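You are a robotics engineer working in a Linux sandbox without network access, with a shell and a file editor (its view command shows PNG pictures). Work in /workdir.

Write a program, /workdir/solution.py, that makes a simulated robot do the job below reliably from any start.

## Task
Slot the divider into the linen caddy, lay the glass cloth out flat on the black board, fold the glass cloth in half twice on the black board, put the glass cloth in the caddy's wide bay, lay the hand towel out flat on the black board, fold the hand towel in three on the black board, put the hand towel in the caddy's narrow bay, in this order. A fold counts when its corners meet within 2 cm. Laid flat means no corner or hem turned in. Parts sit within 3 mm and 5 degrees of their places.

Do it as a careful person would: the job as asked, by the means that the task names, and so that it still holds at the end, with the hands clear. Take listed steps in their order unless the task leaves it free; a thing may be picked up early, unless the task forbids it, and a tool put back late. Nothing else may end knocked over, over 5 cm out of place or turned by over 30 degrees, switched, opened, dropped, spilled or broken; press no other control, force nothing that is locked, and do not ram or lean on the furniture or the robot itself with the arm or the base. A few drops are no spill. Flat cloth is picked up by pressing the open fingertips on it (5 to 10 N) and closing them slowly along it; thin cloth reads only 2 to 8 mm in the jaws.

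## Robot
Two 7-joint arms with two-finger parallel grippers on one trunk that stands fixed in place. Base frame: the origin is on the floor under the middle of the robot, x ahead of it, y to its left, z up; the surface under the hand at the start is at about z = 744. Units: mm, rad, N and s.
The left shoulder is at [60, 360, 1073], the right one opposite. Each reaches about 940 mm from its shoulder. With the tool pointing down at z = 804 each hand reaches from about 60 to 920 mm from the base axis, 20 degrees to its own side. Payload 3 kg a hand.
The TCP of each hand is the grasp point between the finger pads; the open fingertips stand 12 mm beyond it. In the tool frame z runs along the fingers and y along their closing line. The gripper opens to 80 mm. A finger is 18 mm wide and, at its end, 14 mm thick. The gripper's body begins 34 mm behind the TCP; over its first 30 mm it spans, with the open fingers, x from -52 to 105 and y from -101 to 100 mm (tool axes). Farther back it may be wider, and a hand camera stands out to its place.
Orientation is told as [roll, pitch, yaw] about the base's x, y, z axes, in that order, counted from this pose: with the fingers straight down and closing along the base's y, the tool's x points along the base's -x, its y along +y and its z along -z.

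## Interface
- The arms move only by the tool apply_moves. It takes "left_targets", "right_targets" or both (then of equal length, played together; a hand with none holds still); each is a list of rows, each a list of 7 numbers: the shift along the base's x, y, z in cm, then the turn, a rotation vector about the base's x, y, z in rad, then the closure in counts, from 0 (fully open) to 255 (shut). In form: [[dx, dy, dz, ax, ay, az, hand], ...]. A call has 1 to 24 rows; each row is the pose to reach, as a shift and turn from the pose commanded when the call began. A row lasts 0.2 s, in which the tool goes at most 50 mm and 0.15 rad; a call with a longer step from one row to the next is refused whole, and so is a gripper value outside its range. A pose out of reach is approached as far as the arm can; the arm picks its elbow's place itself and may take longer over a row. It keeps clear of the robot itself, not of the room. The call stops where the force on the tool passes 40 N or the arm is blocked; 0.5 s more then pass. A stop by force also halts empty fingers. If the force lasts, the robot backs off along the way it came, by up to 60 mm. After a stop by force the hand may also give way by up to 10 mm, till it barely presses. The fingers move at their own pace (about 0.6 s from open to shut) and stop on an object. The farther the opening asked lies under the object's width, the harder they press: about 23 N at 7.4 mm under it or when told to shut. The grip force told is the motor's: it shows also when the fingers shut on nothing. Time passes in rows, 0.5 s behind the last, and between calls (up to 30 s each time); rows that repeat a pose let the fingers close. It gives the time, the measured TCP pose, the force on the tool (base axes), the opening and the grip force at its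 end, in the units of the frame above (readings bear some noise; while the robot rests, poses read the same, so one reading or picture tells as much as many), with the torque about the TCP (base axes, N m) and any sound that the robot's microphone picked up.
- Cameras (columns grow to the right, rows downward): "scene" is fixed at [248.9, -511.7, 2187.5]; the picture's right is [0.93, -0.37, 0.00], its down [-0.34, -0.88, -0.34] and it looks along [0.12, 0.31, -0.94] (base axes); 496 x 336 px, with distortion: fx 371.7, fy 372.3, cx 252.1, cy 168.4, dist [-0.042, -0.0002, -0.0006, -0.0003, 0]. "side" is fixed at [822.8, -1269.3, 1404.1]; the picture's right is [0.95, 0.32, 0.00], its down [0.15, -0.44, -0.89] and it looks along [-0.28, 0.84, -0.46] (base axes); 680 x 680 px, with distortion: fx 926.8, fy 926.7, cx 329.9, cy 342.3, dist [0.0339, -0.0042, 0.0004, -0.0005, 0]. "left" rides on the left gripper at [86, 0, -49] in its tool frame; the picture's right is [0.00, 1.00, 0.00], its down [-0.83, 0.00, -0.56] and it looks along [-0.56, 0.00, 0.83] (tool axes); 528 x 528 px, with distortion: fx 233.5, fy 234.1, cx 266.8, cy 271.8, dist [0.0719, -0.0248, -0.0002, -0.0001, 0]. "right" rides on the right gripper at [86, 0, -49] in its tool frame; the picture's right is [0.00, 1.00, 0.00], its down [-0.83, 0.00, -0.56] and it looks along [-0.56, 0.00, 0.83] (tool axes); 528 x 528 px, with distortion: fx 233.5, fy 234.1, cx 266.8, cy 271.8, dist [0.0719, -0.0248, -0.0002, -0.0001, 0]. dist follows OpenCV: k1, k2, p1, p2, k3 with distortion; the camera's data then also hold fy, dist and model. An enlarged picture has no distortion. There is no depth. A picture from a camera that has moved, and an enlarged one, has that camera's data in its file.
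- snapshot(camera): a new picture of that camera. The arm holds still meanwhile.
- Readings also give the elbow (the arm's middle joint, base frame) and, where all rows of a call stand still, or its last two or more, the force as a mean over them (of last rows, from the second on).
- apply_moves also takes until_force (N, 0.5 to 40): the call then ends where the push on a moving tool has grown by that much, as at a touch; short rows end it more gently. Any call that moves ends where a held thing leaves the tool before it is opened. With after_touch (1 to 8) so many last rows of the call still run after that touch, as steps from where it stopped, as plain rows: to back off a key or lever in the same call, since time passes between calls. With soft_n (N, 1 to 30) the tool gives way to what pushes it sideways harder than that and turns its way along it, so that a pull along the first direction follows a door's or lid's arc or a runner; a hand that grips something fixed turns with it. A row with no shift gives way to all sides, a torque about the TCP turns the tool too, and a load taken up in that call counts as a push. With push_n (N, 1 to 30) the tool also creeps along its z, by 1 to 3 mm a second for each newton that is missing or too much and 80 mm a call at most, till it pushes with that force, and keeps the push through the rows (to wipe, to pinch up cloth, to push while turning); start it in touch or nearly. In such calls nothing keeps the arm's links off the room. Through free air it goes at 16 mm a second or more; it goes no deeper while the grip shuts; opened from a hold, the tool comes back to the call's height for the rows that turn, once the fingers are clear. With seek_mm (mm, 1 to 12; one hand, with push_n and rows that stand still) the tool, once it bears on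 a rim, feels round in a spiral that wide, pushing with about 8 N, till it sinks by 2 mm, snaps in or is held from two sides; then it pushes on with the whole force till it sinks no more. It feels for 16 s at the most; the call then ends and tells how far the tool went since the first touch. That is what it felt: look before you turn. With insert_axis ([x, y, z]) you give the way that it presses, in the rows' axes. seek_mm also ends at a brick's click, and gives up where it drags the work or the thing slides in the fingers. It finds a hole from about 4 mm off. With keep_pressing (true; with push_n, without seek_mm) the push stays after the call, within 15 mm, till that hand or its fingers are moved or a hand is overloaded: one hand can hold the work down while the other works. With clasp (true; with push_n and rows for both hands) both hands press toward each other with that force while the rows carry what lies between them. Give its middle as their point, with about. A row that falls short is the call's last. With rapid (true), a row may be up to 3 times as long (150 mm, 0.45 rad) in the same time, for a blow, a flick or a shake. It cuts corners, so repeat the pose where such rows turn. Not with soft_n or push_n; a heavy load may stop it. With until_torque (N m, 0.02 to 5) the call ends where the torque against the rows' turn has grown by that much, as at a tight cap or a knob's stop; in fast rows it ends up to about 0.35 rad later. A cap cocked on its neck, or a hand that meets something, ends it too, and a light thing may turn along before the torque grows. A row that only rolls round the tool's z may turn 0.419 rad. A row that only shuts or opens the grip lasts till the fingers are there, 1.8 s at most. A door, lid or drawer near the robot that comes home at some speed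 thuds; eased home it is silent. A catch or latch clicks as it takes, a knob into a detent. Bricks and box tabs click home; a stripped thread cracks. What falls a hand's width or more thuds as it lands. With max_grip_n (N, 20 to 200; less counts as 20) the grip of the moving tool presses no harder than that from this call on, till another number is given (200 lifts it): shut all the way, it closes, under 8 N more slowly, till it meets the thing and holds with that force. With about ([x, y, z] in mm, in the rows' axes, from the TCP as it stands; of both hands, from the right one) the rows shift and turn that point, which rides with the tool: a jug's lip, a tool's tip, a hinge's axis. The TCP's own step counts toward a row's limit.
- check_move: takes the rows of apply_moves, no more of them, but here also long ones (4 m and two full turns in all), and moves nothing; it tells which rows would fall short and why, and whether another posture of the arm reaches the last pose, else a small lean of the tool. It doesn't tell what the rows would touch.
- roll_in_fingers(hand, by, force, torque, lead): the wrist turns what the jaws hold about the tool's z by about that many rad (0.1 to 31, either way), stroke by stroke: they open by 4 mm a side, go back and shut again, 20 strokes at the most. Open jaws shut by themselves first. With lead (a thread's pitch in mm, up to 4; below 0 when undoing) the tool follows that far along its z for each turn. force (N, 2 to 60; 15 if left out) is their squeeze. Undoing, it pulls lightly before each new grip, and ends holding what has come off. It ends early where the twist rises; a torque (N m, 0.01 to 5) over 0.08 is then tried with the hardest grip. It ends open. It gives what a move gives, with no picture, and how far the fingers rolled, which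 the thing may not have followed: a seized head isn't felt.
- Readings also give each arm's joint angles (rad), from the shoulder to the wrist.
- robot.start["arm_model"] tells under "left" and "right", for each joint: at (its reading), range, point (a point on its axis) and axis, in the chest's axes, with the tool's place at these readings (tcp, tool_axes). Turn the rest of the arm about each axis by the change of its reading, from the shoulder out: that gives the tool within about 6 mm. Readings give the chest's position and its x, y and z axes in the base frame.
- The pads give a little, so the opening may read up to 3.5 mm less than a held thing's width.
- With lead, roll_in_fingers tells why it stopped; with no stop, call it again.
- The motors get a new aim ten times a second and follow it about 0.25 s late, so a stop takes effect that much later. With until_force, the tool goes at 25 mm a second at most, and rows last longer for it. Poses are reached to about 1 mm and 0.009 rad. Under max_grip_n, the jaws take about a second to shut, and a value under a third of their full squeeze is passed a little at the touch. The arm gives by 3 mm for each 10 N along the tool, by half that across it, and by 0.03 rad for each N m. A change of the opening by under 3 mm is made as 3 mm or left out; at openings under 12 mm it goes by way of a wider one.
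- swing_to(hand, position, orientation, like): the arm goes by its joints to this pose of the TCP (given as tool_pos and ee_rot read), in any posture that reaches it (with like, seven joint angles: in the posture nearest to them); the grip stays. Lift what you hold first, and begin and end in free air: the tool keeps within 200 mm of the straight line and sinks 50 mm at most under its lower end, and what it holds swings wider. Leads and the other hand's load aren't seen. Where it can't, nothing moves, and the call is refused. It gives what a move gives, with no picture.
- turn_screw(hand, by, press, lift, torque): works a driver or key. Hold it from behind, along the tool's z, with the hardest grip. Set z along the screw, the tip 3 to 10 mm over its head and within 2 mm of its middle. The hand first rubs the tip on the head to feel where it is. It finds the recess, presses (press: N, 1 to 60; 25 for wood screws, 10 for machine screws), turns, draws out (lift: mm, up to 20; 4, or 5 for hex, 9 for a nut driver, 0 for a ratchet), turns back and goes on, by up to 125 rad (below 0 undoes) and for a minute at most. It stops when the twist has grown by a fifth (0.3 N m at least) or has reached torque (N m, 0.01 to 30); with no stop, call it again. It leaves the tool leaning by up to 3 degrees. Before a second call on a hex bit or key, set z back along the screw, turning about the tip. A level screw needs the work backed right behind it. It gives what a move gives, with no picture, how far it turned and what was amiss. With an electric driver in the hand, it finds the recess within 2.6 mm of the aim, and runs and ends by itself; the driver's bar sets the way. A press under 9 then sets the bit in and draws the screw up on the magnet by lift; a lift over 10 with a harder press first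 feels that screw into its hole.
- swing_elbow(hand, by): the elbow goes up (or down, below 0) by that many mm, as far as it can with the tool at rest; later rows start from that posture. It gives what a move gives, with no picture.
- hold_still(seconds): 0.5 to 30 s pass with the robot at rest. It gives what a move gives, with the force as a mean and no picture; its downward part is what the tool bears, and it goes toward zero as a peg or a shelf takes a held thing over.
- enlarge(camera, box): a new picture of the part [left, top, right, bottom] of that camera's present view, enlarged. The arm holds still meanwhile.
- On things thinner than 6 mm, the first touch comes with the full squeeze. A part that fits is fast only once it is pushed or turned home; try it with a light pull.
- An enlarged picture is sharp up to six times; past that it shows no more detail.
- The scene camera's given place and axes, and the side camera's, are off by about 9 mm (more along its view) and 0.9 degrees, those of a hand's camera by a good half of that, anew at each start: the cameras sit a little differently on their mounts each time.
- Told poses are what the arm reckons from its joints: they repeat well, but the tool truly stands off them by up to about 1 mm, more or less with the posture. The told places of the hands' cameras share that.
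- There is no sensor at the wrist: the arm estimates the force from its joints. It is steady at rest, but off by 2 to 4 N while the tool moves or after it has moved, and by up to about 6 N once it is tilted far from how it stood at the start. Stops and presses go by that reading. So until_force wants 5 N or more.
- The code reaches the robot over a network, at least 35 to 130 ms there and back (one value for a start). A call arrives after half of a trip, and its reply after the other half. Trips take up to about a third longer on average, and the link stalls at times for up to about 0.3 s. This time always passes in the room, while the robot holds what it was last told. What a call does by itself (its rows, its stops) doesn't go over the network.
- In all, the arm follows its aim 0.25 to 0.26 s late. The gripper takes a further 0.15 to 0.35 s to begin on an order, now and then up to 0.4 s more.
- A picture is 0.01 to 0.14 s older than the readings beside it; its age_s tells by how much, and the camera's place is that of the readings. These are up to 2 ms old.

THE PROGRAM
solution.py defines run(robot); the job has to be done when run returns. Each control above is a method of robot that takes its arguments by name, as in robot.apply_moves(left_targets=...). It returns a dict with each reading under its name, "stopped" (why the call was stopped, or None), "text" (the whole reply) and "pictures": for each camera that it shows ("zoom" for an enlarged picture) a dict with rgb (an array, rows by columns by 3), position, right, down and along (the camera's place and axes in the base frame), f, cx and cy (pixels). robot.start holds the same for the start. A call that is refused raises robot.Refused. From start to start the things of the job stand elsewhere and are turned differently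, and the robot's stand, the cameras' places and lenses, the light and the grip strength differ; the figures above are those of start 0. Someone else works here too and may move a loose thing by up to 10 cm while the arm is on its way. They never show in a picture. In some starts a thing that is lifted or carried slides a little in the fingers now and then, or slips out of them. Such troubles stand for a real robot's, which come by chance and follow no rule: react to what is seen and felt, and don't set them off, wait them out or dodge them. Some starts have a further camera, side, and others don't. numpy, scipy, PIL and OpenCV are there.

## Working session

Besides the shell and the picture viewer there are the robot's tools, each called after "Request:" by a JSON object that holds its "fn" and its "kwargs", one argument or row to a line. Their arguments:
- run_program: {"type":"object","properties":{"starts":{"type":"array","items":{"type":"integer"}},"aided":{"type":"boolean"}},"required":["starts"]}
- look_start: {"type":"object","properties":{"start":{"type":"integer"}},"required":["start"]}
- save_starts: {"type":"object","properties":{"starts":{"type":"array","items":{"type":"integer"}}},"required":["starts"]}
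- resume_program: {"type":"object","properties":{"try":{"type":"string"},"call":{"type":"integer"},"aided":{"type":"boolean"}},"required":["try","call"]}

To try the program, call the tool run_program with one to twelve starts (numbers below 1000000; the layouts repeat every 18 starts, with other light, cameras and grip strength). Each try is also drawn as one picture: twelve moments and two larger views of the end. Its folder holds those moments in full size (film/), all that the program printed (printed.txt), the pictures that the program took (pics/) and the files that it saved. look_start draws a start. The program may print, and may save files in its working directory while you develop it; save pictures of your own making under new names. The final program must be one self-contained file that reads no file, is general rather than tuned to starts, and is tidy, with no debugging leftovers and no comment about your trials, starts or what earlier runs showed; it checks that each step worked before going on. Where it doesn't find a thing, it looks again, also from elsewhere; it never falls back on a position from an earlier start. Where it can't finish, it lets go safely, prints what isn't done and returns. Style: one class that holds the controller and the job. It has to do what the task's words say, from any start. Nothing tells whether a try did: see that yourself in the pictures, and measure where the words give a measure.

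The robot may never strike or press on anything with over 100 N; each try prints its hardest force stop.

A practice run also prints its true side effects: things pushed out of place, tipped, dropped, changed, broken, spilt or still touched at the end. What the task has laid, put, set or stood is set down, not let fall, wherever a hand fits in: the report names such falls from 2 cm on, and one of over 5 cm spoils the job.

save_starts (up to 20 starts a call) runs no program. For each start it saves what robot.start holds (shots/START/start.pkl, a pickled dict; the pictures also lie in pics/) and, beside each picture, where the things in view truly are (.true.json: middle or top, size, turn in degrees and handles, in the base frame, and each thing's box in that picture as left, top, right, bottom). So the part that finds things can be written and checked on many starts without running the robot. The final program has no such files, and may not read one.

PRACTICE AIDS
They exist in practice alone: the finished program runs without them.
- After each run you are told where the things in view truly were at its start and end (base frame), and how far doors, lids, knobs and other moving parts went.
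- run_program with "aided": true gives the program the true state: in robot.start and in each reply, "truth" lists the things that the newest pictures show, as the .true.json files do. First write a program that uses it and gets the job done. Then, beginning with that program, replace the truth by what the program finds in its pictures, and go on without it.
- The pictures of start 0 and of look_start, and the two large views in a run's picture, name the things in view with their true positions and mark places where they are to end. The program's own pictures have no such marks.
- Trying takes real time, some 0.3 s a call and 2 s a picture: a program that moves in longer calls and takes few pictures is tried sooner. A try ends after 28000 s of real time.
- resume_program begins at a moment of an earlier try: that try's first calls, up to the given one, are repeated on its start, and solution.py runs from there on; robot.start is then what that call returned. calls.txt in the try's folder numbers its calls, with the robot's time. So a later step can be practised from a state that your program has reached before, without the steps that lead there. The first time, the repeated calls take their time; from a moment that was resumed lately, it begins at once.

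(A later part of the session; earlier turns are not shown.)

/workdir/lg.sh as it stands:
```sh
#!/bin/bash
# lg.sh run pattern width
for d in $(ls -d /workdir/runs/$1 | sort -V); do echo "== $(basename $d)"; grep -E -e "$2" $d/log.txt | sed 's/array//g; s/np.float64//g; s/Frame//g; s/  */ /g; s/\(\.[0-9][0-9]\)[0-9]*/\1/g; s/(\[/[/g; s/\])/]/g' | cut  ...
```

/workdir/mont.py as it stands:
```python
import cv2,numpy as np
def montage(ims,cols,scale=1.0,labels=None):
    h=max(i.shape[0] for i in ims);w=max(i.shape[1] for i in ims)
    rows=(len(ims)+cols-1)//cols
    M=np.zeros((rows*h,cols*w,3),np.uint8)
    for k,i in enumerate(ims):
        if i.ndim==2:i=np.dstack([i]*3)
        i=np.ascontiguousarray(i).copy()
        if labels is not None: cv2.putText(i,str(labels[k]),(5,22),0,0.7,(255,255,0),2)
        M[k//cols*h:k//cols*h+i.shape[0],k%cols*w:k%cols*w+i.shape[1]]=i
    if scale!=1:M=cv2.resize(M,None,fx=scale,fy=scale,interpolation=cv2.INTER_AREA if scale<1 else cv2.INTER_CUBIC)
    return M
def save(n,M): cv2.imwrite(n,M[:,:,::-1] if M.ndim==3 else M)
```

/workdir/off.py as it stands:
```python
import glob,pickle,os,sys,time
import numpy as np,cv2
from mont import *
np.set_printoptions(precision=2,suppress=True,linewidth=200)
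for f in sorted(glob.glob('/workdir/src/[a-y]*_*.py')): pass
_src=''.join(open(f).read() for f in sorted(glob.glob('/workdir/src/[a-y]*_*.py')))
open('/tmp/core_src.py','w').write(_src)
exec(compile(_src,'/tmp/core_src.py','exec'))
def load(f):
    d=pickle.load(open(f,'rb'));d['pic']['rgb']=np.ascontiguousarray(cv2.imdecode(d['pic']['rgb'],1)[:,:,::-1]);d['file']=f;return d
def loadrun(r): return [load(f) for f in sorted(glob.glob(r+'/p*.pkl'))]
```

Request:
{"fn": "run_program", "kwargs": {
  "starts": [0,1,3,14],
  "aided": true
}}

```text
start 0: the program ran to its end; ended at 58 s after 42 calls; force stops 1, the hardest at 40 N; side effects: none; picture: runs/010_start0/film.png
truly, at the start (base frame, mm): divider middle [645.0, -396.0, 766.0], turned 7.0 degrees; glass cloth middle [469.0, 423.0, 774.0], its own corners [[475.0, 414.0, 741.0], [467.0, 313.0, 750.0], [530.0, 410.0, 741.0], [394.0, 489.0, 741.0]], 13% lying open; black board top [525.0, 28.0, 744.0], turned -90.0 degrees; caddy's wide bay top [430.0, -486.0, 746.0], turned -90.0 degrees; hand towel middle [700.0, 366.0, 762.0], its own corners [[729.0, 361.0, 743.0], [747.0, 269.0, 770.0], [781.0, 346.0, 762.0], [716.0, 499.0, 747.0]], 31% lying open; caddy's narrow bay top [430.0, -301.0, 746.0], turned -90.0 degrees; linen caddy middle [430.0, -405.0, 767.0], turned -90.0 degrees
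truly, at the end (base frame, mm): divider middle [430.0, -381.0, 772.0], turned -90.0 degrees; glass cloth middle [469.0, 423.0, 774.0], its own corners [[475.0, 414.0, 741.0], [467.0, 313.0, 750.0], [530.0, 410.0, 741.0], [394.0, 489.0, 741.0]], 13% lying open; black board top [525.0, 28.0, 744.0], turned -90.0 degrees; caddy's wide bay top [430.0, -485.0, 746.0], turned -90.0 degrees; hand towel middle [700.0, 366.0, 762.0], its own corners [[729.0, 361.0, 743.0], [747.0, 269.0, 770.0], [781.0, 346.0, 762.0], [716.0, 499.0, 747.0]], 31% lying open; caddy's narrow bay top [429.0, -300.0, 746.0], turned -90.0 degrees; linen caddy middle [429.0, -404.0, 767.0], turned -90.0 degrees

start 1: the program ran to its end; ended at 79 s after 60 calls; force stops 0; side effects: none; picture: runs/010_start1/film.png
truly, at the start (base frame, mm): divider middle [819.0, -449.0, 766.0], turned -4.0 degrees; glass cloth middle [584.0, 359.0, 769.0], its own corners [[599.0, 344.0, 741.0], [591.0, 248.0, 748.0], [627.0, 354.0, 741.0], [517.0, 497.0, 741.0]], 17% lying open; black board top [675.0, -22.0, 744.0], turned -90.0 degrees; caddy's wide bay top [580.0, -536.0, 746.0], turned -90.0 degrees; hand towel middle [802.0, 304.0, 761.0], its own corners [[829.0, 296.0, 743.0], [851.0, 204.0, 771.0], [877.0, 267.0, 758.0], [822.0, 449.0, 749.0]], 32% lying open; caddy's narrow bay top [580.0, -351.0, 746.0], turned -90.0 degrees; linen caddy middle [580.0, -455.0, 767.0], turned -90.0 degrees
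truly, at the end (base frame, mm): divider middle [579.0, -432.0, 772.0], turned -90.0 degrees; glass cloth middle [584.0, 359.0, 769.0], its own corners [[599.0, 344.0, 741.0], [591.0, 248.0, 748.0], [627.0, 354.0, 741.0], [517.0, 497.0, 741.0]], 17% lying open; black board top [675.0, -22.0, 744.0], turned -90.0 degrees; caddy's wide bay top [578.0, -536.0, 746.0], turned -90.0 degrees; hand towel middle [802.0, 304.0, 761.0], its own corners [[829.0, 296.0, 743.0], [851.0, 204.0, 771.0], [877.0, 267.0, 758.0], [822.0, 449.0, 749.0]], 32% lying open; caddy's narrow bay top [578.0, -351.0, 746.0], turned -90.0 degrees; linen caddy middle [578.0, -455.0, 767.0], turned -90.0 degrees

start 3: the program ran to its end; ended at 70 s after 54 calls; force stops 0; side effects: linen divider is still touched; picture: runs/010_start3/film.png
truly, at the start (base frame, mm): divider middle [766.0, -662.0, 766.0], turned 17.0 degrees; glass cloth middle [536.0, 72.0, 767.0], its own corners [[537.0, 55.0, 741.0], [525.0, -35.0, 741.0], [593.0, 70.0, 741.0], [522.0, 232.0, 741.0]], 22% lying open; black board top [625.0, -272.0, 744.0], turned -90.0 degrees; caddy's wide bay top [530.0, -786.0, 746.0], turned -90.0 degrees; hand towel middle [787.0, 94.0, 760.0], its own corners [[818.0, 95.0, 743.0], [868.0, 21.0, 772.0], [872.0, 62.0, 761.0], [744.0, 236.0, 749.0]], 31% lying open; caddy's narrow bay top [530.0, -601.0, 746.0], turned -90.0 degrees; linen caddy middle [530.0, -705.0, 767.0], turned -90.0 degrees
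truly, at the end (base frame, mm): divider middle [532.0, -682.0, 846.0], turned 90.0 degrees; glass cloth middle [536.0, 72.0, 767.0], its own corners [[537.0, 55.0, 741.0], [525.0, -35.0, 741.0], [593.0, 70.0, 741.0], [522.0, 232.0, 741.0]], 22% lying open; black board top [625.0, -272.0, 744.0], turned -90.0 degrees; caddy's wide bay top [525.0, -786.0, 746.0], turned -90.0 degrees; hand towel middle [787.0, 94.0, 760.0], its own corners [[818.0, 95.0, 743.0], [868.0, 21.0, 772.0], [872.0, 62.0, 761.0], [744.0, 236.0, 749.0]], 31% lying open; caddy's narrow bay top [524.0, -601.0, 746.0], turned -90.0 degrees; linen caddy middle [524.0, -705.0, 767.0], turned -90.0 degrees

start 14: the program ran to its end; ended at 32 s after 26 calls; force stops 0; side effects: none; picture: runs/010_start14/film.png
truly, at the start (base frame, mm): divider middle [633.0, -755.0, 766.0], turned -12.0 degrees; glass cloth middle [349.0, 2.0, 770.0], its own corners [[364.0, -18.0, 741.0], [325.0, -104.0, 746.0], [396.0, -36.0, 748.0], [324.0, 135.0, 741.0]], 14% lying open; black board top [525.0, -372.0, 744.0], turned -90.0 degrees; caddy's wide bay top [430.0, -886.0, 746.0], turned -90.0 degrees; hand towel middle [681.0, 52.0, 761.0], its own corners [[706.0, 40.0, 743.0], [715.0, -52.0, 774.0], [757.0, 6.0, 755.0], [732.0, 156.0, 743.0]], 29% lying open; caddy's narrow bay top [430.0, -701.0, 746.0], turned -90.0 degrees; linen caddy middle [430.0, -805.0, 767.0], turned -90.0 degrees
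truly, at the end (base frame, mm): divider middle [633.0, -755.0, 766.0], turned -12.0 degrees; glass cloth middle [349.0, 2.0, 770.0], its own corners [[364.0, -18.0, 741.0], [325.0, -104.0, 746.0], [396.0, -36.0, 748.0], [324.0, 135.0, 741.0]], 14% lying open; black board top [525.0, -372.0, 744.0], turned -90.0 degrees; caddy's wide bay top [430.0, -886.0, 746.0], turned -90.0 degrees; hand towel middle [681.0, 52.0, 761.0], its own corners [[706.0, 40.0, 743.0], [715.0, -52.0, 774.0], [757.0, 6.0, 755.0], [732.0, 156.0, 743.0]], 29% lying open; caddy's narrow bay top [430.0, -701.0, 746.0], turned -90.0 degrees; linen caddy middle [430.0, -805.0, 767.0], turned -90.0 degrees
```

```bash
cd /workdir; ./lg.sh '010*' . 220
```

```text
== 010_start0
[16 22|42] calibrated (middle=[524.2, 27.5], yaw=(0.00), size=[520.1, 440.8]) 0.13 {'left': [1. , 1. , 0.9], dtype=float32), 'right': [1., 1., 1.], dtype=float32), 'scene': [1., 1., 1.], dtype=float32)}
[16 22|42] TRUE {'divider': [645.0, -396.0, 766.0], 7.0), 'black board': [525.0, 28.0, 744.0], -90.0), 'linen caddy': [430.0, -405.0, 767.0], -90.0)}
[18 27|50] caddy (middle=[ 428.9, -404.7], yaw=(-0.00), size=[306., 374.]) [[0, 25], [20, 20]]
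[20 29|53] caddy (middle=[ 428.8, -404.6], yaw=(0.00), size=[306., 374.]) [[25, 25], [20, 20]]
[22 31|58] divider (middle=[ 643.5, -397.4], yaw=(1.69), size=[288., 12.]) [[3, 2], [19, 19]]
[24 33|62] close look [-0. -0.1] [[0, 0], [7, 8]]
[26 36|66] gripped 12.0 23.0 [ 0.7 -0.6 1.8]
[29 40|79] hover look [0. 0.] [[0, 0], [0, 0]]
[29 40|79] DBG hover {} [[475, 414, 741], [467, 313, 750], [530, 410, 741], [394, 489, 741]] 0.13
[32 44|88] against the wall 0.51 [ 4.1 -0.8 0. ]
[35 50|100] lowered [ 428.9 -381.5 784. ] [-1.1 -0.3 6.8]
[40 56|110] STOPPED stopped in row 2 (right hand): the force on the tool passed its limit at 40 N (the readings are from after the stop); the commanded pose is now the measured one
[40 56|110] pressed [ 429.1 -381.4 810.1] [-1.5 0.1 -0.5]
[42 58|114] TRUE {'divider': [430.0, -381.0, 772.0], -90.0), 'black board': [525.0, 28.0, 744.0], -90.0), 'linen caddy': [429.0, -404.0, 767.0], -90.0)}
[42 58|114] END
== 010_start1
[16 19|37] calibrated (middle=[674.9, -21.7], yaw=(0.00), size=[520.3, 440.3]) 0.13 {'left': [1., 1., 1.], dtype=float32), 'right': [1., 1., 1.], dtype=float32), 'scene': [1., 1., 1.], dtype=float32)}
[16 19|37] TRUE {'divider': [819.0, -449.0, 766.0], -4.0), 'black board': [675.0, -22.0, 744.0], -90.0), 'linen caddy': [580.0, -455.0, 767.0], -90.0)}
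[18 25|46] caddy (middle=[ 580.1, -454.7], yaw=(0.00), size=[306., 374.]) [[16, 25], [20, 20]]
[20 27|50] caddy (middle=[ 579.9, -454.3], yaw=(0.00), size=[306., 374.]) [[25, 25], [20, 20]]
[22 30|56] divider (middle=[ 819.2, -448.9], yaw=(1.50), size=[288., 12.]) [[3, 3], [19, 19]]
[24 32|62] close look [-0. 0.1] [[0, 0], [6, 8]]
[26 34|66] gripped 11.9 29.9 [-0.2 -0.5 -1.5]
[27 36|68] STOPPED stopped in row 3 (right hand): the held thing left the tool; the commanded pose is now the measured one
[29 38|73] caddy (middle=[ 579.9, -454.5], yaw=(0.00), size=[306., 374.]) [[25, 25], [20, 20]]
[31 41|79] divider (middle=[ 818.3, -449. ], yaw=(1.49), size=[288., 12.]) [[3, 3], [18, 19]]
[33 43|82] close look [-0. -0.9] [[0, 0], [7, 8]]
[35 45|86] gripped 11.9 29.8 [0.9 1.5 1.2]
[36 47|88] STOPPED stopped in row 3 (right hand): the held thing left the tool; the commanded pose is now the measured one
[38 48|92] caddy (middle=[ 579.6, -454.6], yaw=(0.00), size=[306., 374.]) [[25, 25], [20, 20]]
[40 51|98] divider (middle=[ 819.1, -448.8], yaw=(1.49), size=[288., 12.]) [[3, 3], [19, 19]]
[42 53|102] close look [-0. -0.1] [[0, 0], [7, 8]]
[44 56|106] gripped 11.9 30.3 [ 0.2 -0.3 3.1]
[47 61|118] hover look [0. 0.] [[0, 0], [0, 0]]
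[47 61|118] DBG hover {} [[599, 344, 741], [591, 248, 748], [627, 354, 741], [517, 497, 741]] 0.17
[50 64|127] against the wall 0.67 [ 4.1 0.1 -0.1]
[53 69|138] lowered [ 579. -431.8 784.8] [0.1 1.6 5.9]
[58 76|149] pressed [ 579.4 -431.8 810.2] [-7.4 3.1 19.9]
[60 79|154] TRUE {'divider': [579.0, -432.0, 772.0], -90.0), 'black board': [675.0, -22.0, 744.0], -90.0), 'linen caddy': [578.0, -455.0, 767.0], -90.0)}
[60 79|154] END
== 010_start3
[16 20|39] calibrated (middle=[ 625.3, -270.8], yaw=(0.00), size=[520.1, 439.9]) 0.16 {'left': [1., 1., 1.], dtype=float32), 'right': [1., 1., 1.], dtype=float32), 'scene': [1., 1., 1.], dtype=float32)}
[16 20|39] TRUE {'divider': [766.0, -662.0, 766.0], 17.0), 'black board': [625.0, -272.0, 744.0], -90.0), 'linen caddy': [530.0, -705.0, 767.0], -90.0)}
[18 27|48] caddy (middle=[ 531. , -702.9], yaw=(0.00), size=[306., 374.]) [[25, 25], [20, 20]]
[20 29|53] divider (middle=[ 765.8, -659.5], yaw=(1.88), size=[288., 12.]) [[3, 0], [16, 19]]
[22 31|57] divider (middle=[ 766.5, -659.8], yaw=(1.88), size=[288., 12.]) [[3, 2], [18, 19]]
[24 33|60] close look [-0. -0.] [[0, 0], [8, 9]]
[26 36|64] gripped 11.8 38.9 [ 0.1 -0.8 0.3]
[29 40|75] hover look [0. 0.] [[0, 0], [0, 0]]
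[29 40|75] DBG hover {} [[537, 55, 741], [525, -35, 741], [593, 70, 741], [522, 232, 741]] 0.22
[32 44|85] against the wall -0.12 [1.4 1.5 0. ]
[34 47|91] STOPPED stopped in row 6 (right hand): the force on the tool changed by as much as was asked; the commanded pose now lies on the row's line, as far along as the tool got
[35 48|95] lowered [ 529.8 -679.6 806.6] [-3.9 3.9 8.2]
[38 50|101] hover look [0. 0.7] [[0, 0], [0, 2]]
[38 50|101] DBG hover {} [[537, 55, 741], [525, -35, 741], [593, 70, 741], [522, 232, 741]] 0.22
[41 54|110] against the wall -0.41 [-2. -0.1 -1.5]
[43 57|117] STOPPED stopped in row 6 (right hand): the force on the tool changed by as much as was asked; the commanded pose now lies on the row's line, as far along as the tool got
[44 58|120] lowered [ 529.8 -677.8 806.3] [-3.5 0.2 5.7]
[47 60|126] hover look [0. 0.] [[0, 0], [0, 0]]
[47 60|126] DBG hover {} [[537, 55, 741], [525, -35, 741], [593, 70, 741], [522, 232, 741]] 0.22
[50 64|134] against the wall -0.79 [-1.2 -0.5 -0.5]
[52 67|141] STOPPED stopped in row 7 (right hand): the force on the tool changed by as much as was asked; the commanded pose now lies on the row's line, as far along as the tool got
[53 69|144] lowered [ 529.1 -682.9 806.5] [-0.8 -0.9 5.9]
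[54 70|147] EXC Traceback (most recent call last):
 File "solution.py", line 1497, in run
 try: j.main()
 ~~~~~~^^
 File "solution.py", line 1506, in main
 s.fit_divider()
 ~~~~~~~~~~~~~^^
 File "solution.py", line 1032, in fit_divider
 raise Trouble("the divider would not go into its slot")
<run_path>.Trouble: the divider would not go into its slot
[54 70|147] END
== 010_start14
[16 21|42] calibrated (middle=[ 526.3, -371.7], yaw=(0.00), size=[521., 441.]) 0.10 {'left': [1., 1., 1.], dtype=float32), 'right': [1., 1., 1.], dtype=float32), 'scene': [1., 1., 1.], dtype=float32)}
[16 21|42] TRUE {'divider': [633.0, -755.0, 766.0], -12.0), 'black board': [525.0, -372.0, 744.0], -90.0), 'linen caddy': [430.0, -805.0, 767.0], -90.0)}
[18 27|50] caddy (middle=[ 431.9, -804.8], yaw=(0.00), size=[306., 374.]) [[0, 25], [19, 20]]
[20 29|53] caddy (middle=[ 431.9, -804.9], yaw=(0.00), size=[306., 374.]) [[0, 25], [20, 20]]
[22 30|56] caddy (middle=[ 431.9, -805.1], yaw=(0.00), size=[306., 374.]) [[0, 25], [20, 20]]
[24 31|59] caddy (middle=[ 431.9, -805.1], yaw=(0.00), size=[306., 374.]) [[0, 25], [20, 20]]
[26 32|61] caddy (middle=[ 432., -805.], yaw=(0.00), size=[306., 374.]) [[0, 25], [20, 20]]
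[26 32|61] EXC Traceback (most recent call last):
 File "solution.py", line 1497, in run
 try: j.main()
 ~~~~~~^^
 File "solution.py", line 1506, in main
 s.fit_divider()
 ~~~~~~~~~~~~~^^
 File "solution.py", line 1018, in fit_divider
 view = self.find_caddy()
 File "solution.py", line 906, in find_caddy
 raise Trouble("the caddy isn't seen clearly")
<run_path>.Trouble: the caddy isn't seen clearly
[26 32|61] END
```

```bash
cd /workdir && grep -A14 -E '^# (27|36|45) ' runs/010_start1/texts.txt | grep -E '^#|stopped|right_(tool|ee|force|width|fing)|sound|heard' | cut -c1-250; grep -i -E 'sound|thud|click' runs/010*/texts.txt | head; cat pv.py; ls runs/010_start3 runs/010_start3/pics | head -80
```

```text
# 27 apply_moves {'right_targets': (3, [-0.05, -0.01, 7.75, -0.0, -0.0, -0.0, 255.0])} 
right_tool_pos: [818.7, -449.2, 855.5]
right_ee_rot: [0.003, 0.0, 1.495]
right_force: [0.7, 0.5, 0.4]
right_width: 0.0
# 36 apply_moves {'right_targets': (3, [-0.02, -0.04, 7.71, 0.0, 0.0, 0.0, 255.0])} 
right_tool_pos: [817.9, -448.7, 855.0]
right_ee_rot: [-0.001, 0.0, 1.496]
right_force: [3.2, 0.5, 2.9]
right_width: 0.0
# 45 apply_moves {'right_targets': (3, [-0.04, -0.02, 7.81, -0.0, 0.01, -0.0, 255.0])} 
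right_tool_pos: [819.4, -449.5, 856.8]
right_ee_rot: [0.002, -0.004, 1.485]
right_force: [2.2, 0.3, -1.4]
right_width: 11.9
from off import *
# pv.py cols size cam(s) run [lo hi]: raw pictures
ims=[];lab=[]
S=int(sys.argv[2]);lo,hi=(int(sys.argv[5]),int(sys.argv[6])) if len(sys.argv)>5 else (0,9999)
for run in sorted(glob.glob('runs/'+sys.argv[4])):
    for f in sorted(glob.glob(run+'/p*.pkl')):
        if not lo<=int(f[-8:-4])<=hi:continue
        p=load(f)
        if p['cam'] not in sys.argv[3]:continue
        im=p['pic']['rgb'];im=np.clip(im*(110/im.mean()),0,255).astype(np.uint8)
        ims.append(cv2.resize(im,None,fx=S/max(im.shape),fy=S/max(im.shape),interpolation=cv2.INTER_AREA));lab.append(run.split('start')[-1]+':'+f[-8:-4].lstrip('0'))
save('view/a.png',montage(ims,int(sys.argv[1]),1,lab));print(len(ims))
runs/010_start3:
calls.txt
d0029_hover.pkl
d0038_hover.pkl
d0047_hover.pkl
film
film.png
log.txt
p0002.pkl
p0004.pkl
p0006.pkl
p0008.pkl
p0010.pkl
p0012.pkl
p0014.pkl
p0016.pkl
p0018.pkl
p0020.pkl
p0022.pkl
p0024.pkl
p0029.pkl
p0030.pkl
p0038.pkl
p0039.pkl
p0047.pkl
p0048.pkl
pics
printed.txt
solution.py
texts.txt

runs/010_start3/pics:
000_left.json
000_left.png
000_right.json
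000_right.png
000_scene.json
000_scene.png
000_side.json
000_side.png
002_scene.json
002_scene.png
004_left.json
004_left.png
006_left.json
006_left.png
009_left.json
009_left.png
011_right.json
011_right.png
013_right.json
013_right.png
016_right.json
016_right.png
018_right.json
018_right.png
021_right.json
021_right.png
023_right.json
023_right.png
025_right.json
025_right.png
028_right.json
028_right.png
034_right.json
034_right.png
035_side.json
035_side.png
044_right.json
044_right.png
045_side.json
045_side.png
055_right.json
055_right.png
056_side.json
056_side.png
```

View /workdir/runs/010_start3/film.png

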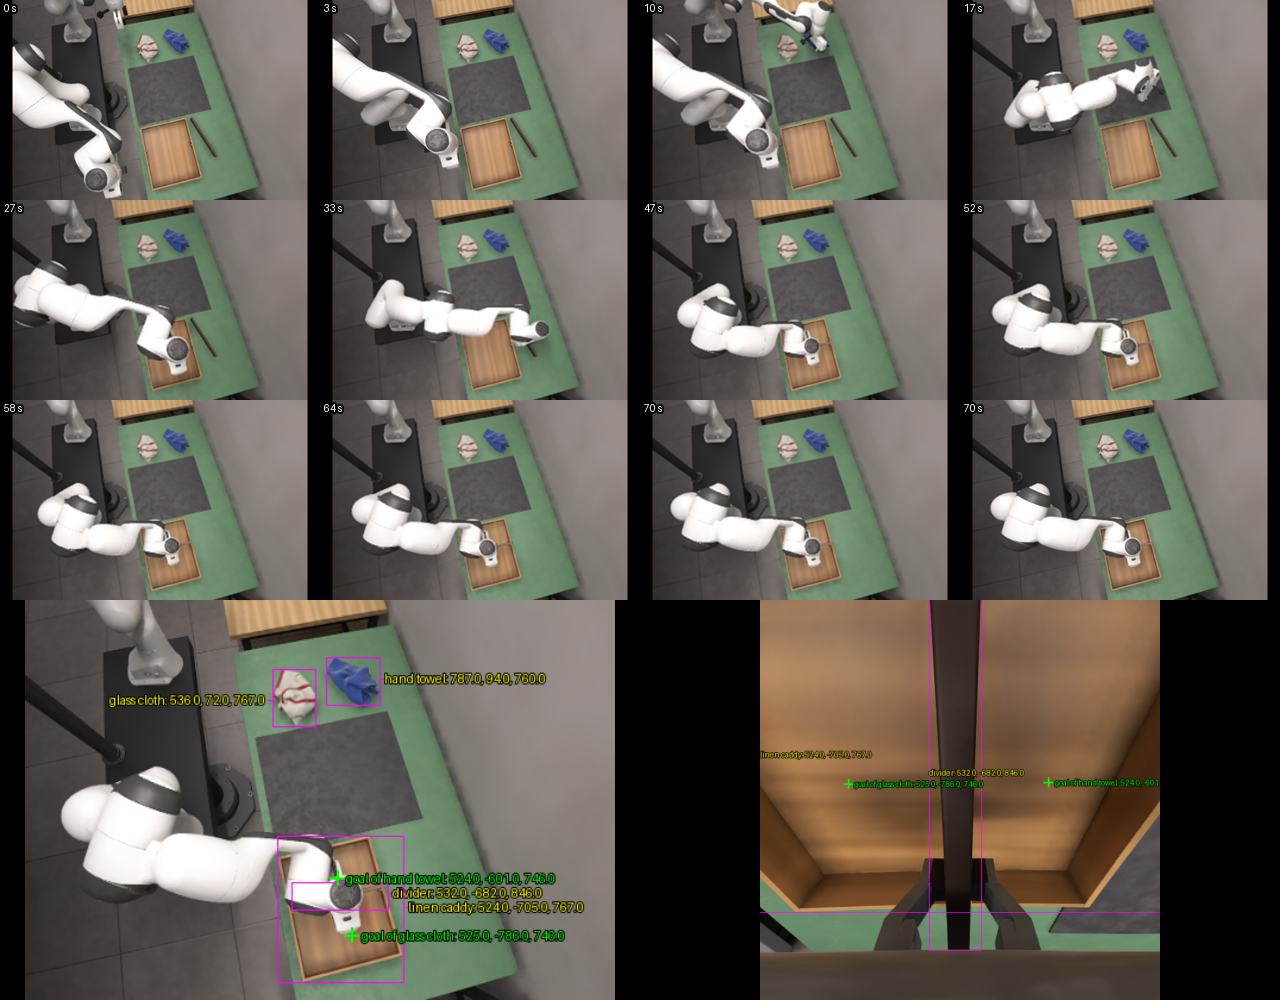

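```bash
cd /workdir && cat > /tmp/a.py <<'E'
from off import *
for r in ('0','1','3'):
  for f in sorted(glob.glob('runs/010_start%s/p*.pkl'%r)):
    p=load(f);t=p['truth']
    if p['cam']=='side':print(r,f[-8:],p['state']['right_tool_pos'],p['state']['right_ee_rot'],t['divider']['centre'],t['divider']['yaw'],t['divider']['tilt'],t['divider']['foot_top_z'],t['linen caddy']['centre'])
E
PYTHONPATH=. python3 /tmp/a.py;  grep -A14 -E '^# (3[1-6]) ' runs/010_start3/texts.txt | grep -E '^#|right_(tool|ee|force|ft)' | cut -c1-150; python3 pv.py 3 420 right,side '010_start[3]' 18 39
```

```text
# 31 apply_moves {'until_force': 6.0, 'right_targets': (6, [-0.03, -0.03, -2.08, 0.0, 0.0, 0.0, 255.0])} 
right_tool_pos: [533.8, -679.7, 832.2]
right_ee_rot: [0.003, -0.072, 0.0]
right_force: [-2.5, -0.2, -0.8]
right_ft_torque: [0.03, -0.25, 0.04]
# 32 apply_moves {'until_force': 6.0, 'right_targets': (6, [-0.76, -0.02, -0.02, -0.0, 0.0, 0.0, 255.0])} 
right_tool_pos: [526.7, -680.1, 832.1]
right_ee_rot: [0.004, -0.073, 0.005]
right_force: [1.4, 1.5, 0.0]
right_ft_torque: [-0.12, -0.15, -0.04]
# 33 apply_moves {'until_force': 8.0, 'right_targets': (4, [0.32, 0.02, -1.01, -0.0, 0.07, -0.0, 255.0])} 
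right_tool_pos: [529.8, -680.3, 822.9]
right_ee_rot: [0.0, -0.01, 0.003]
right_force: [-2.3, -0.7, 2.0]
right_ft_torque: [0.11, -0.46, -0.03]
# 34 apply_moves {'until_force': 15.0, 'right_targets': (7, [0.01, 0.04, -3.39, -0.0, 0.01, -0.0, 255.0])} 
right_tool_pos: [529.7, -679.2, 806.7]
right_ee_rot: [-0.002, 0.0, 0.004]
right_force: [-1.6, 3.0, -0.6]
right_ft_torque: [-0.32, -0.39, -0.01]
# 35 apply_moves {'push_n': 8.0, 'right_targets': (5, [0.0, 0.0, 0.0, 0.0, 0.0, 0.0, 255.0])} 
right_tool_pos: [529.8, -679.6, 806.6]
right_ee_rot: [-0.002, 0.004, 0.004]
right_force: [-3.9, 3.9, 8.2]
# 36 apply_moves {'right_targets': (3, [0.0, 0.0, 5.28, 0.0, -0.0, 0.0, 255.0])} 
right_tool_pos: [529.0, -680.1, 855.2]
right_ee_rot: [-0.002, 0.007, 0.002]
right_force: [-1.6, -0.1, -4.3]
right_ft_torque: [-0.03, -0.23, -0.16]
8Traceback (most recent call last):
  File "/tmp/a.py", line 1, in <module>
    from off import *
  File "/workdir/off.py", line 2, in <module>
    import numpy as np,cv2
ModuleNotFoundError: No module named 'cv2'
```

View /workdir/view/a.png

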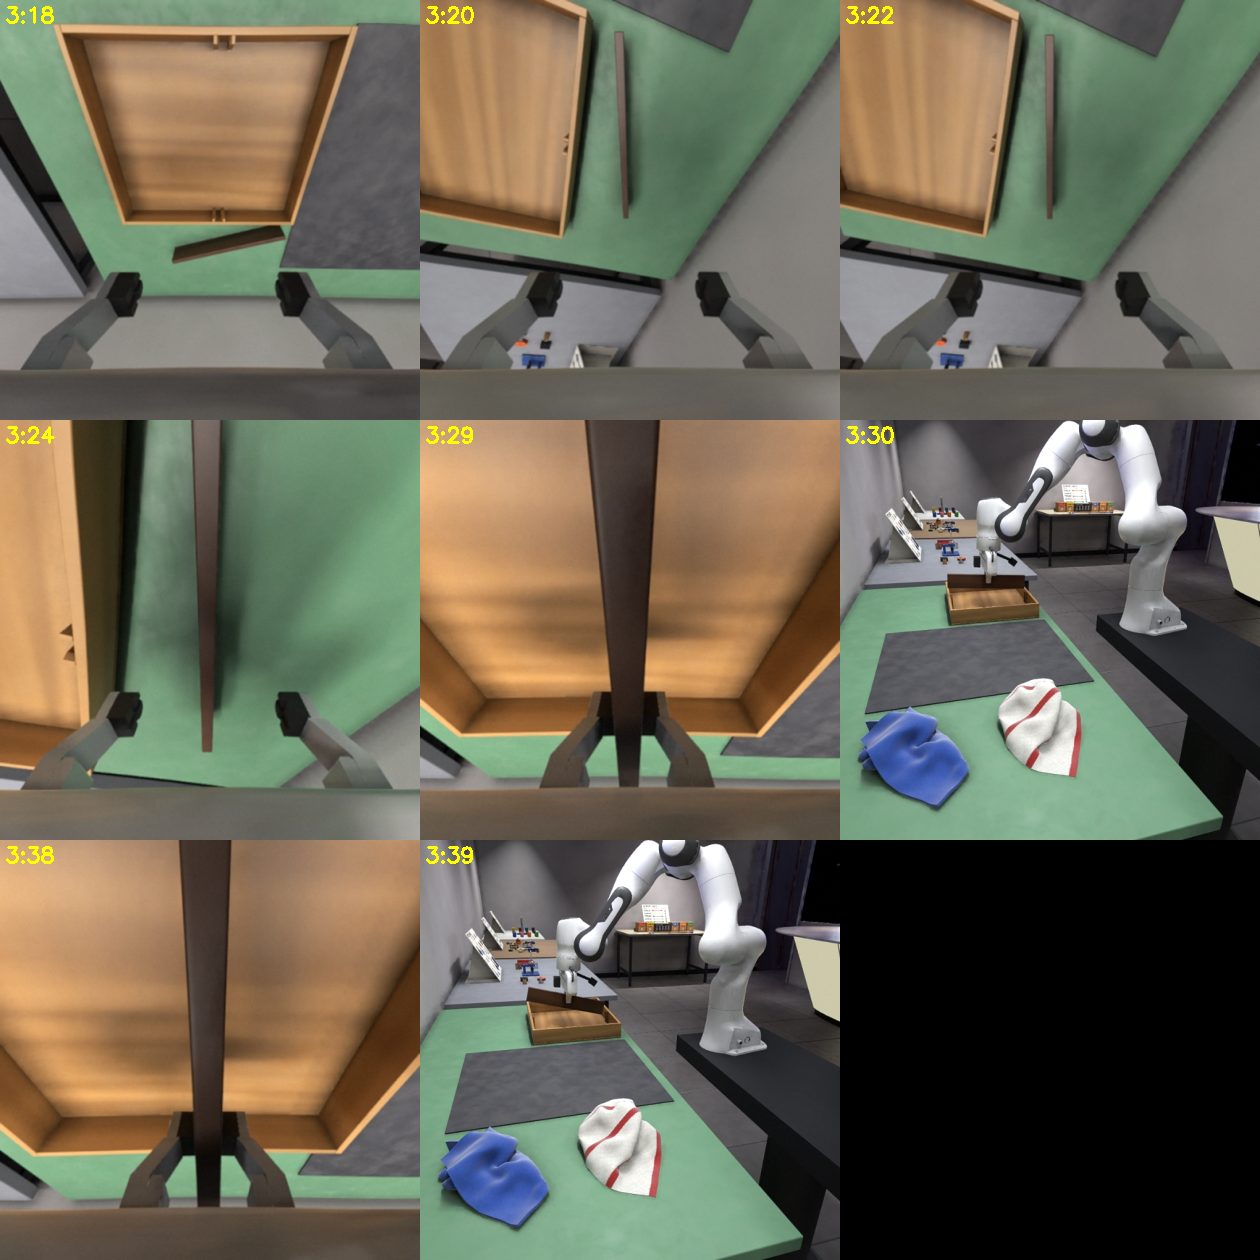

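```bash
cd /workdir && cp /tmp/a.py ta.py && python3 ta.py; cat > ta.py <<'E'
from off import *
ims=[]
for f,(x0,y0,x1,y1) in (('runs/010_start3/p0018.pkl',(250,20,320,80)),('runs/010_start3/p0018.pkl',(240,240,310,300)),('runs/010_start3/p0024.pkl',(50,240,120,300))):
    im=load(f)['pic']['rgb'][y0:y1,x0:x1];ims.append(cv2.resize(im,None,fx=6,fy=6,interpolation=cv2.INTER_CUBIC))
for f in('runs/010_start14/p0018.pkl','runs/010_start0/p0018.pkl','runs/010_start0/p0020.pkl'):
    ims.append(cv2.resize(load(f)['pic']['rgb'][:452],(420,360)))
save('view/a.png',montage(ims,3,1,['']*6))
E
python3 ta.py
```

```text
0 0030.pkl [431.7, -381.2, 852.5] [0.005, -0.07, 0.004] [434.0, -381.0, 840.0] -90.0 4 [804.0, 876.0] [430.0, -405.0, 767.0]
1 0048.pkl [582.2, -431.2, 851.3] [0.002, -0.066, 0.005] [583.0, -431.0, 839.0] -90.0 4 [803.0, 874.0] [580.0, -455.0, 767.0]
3 0030.pkl [534.0, -679.5, 852.8] [-0.005, -0.07, 0.0] [537.0, -680.0, 842.0] 90.0 4 [806.0, 879.0] [530.0, -705.0, 767.0]
3 0039.pkl [534.2, -677.3, 852.9] [0.002, -0.068, 0.003] [538.0, -678.0, 843.0] 90.0 14 [783.0, 904.0] [524.0, -705.0, 767.0]
3 0048.pkl [534.2, -682.6, 852.4] [-0.002, -0.075, 0.004] [539.0, -682.0, 843.0] 90.0 15 [782.0, 905.0] [524.0, -705.0, 767.0]
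```

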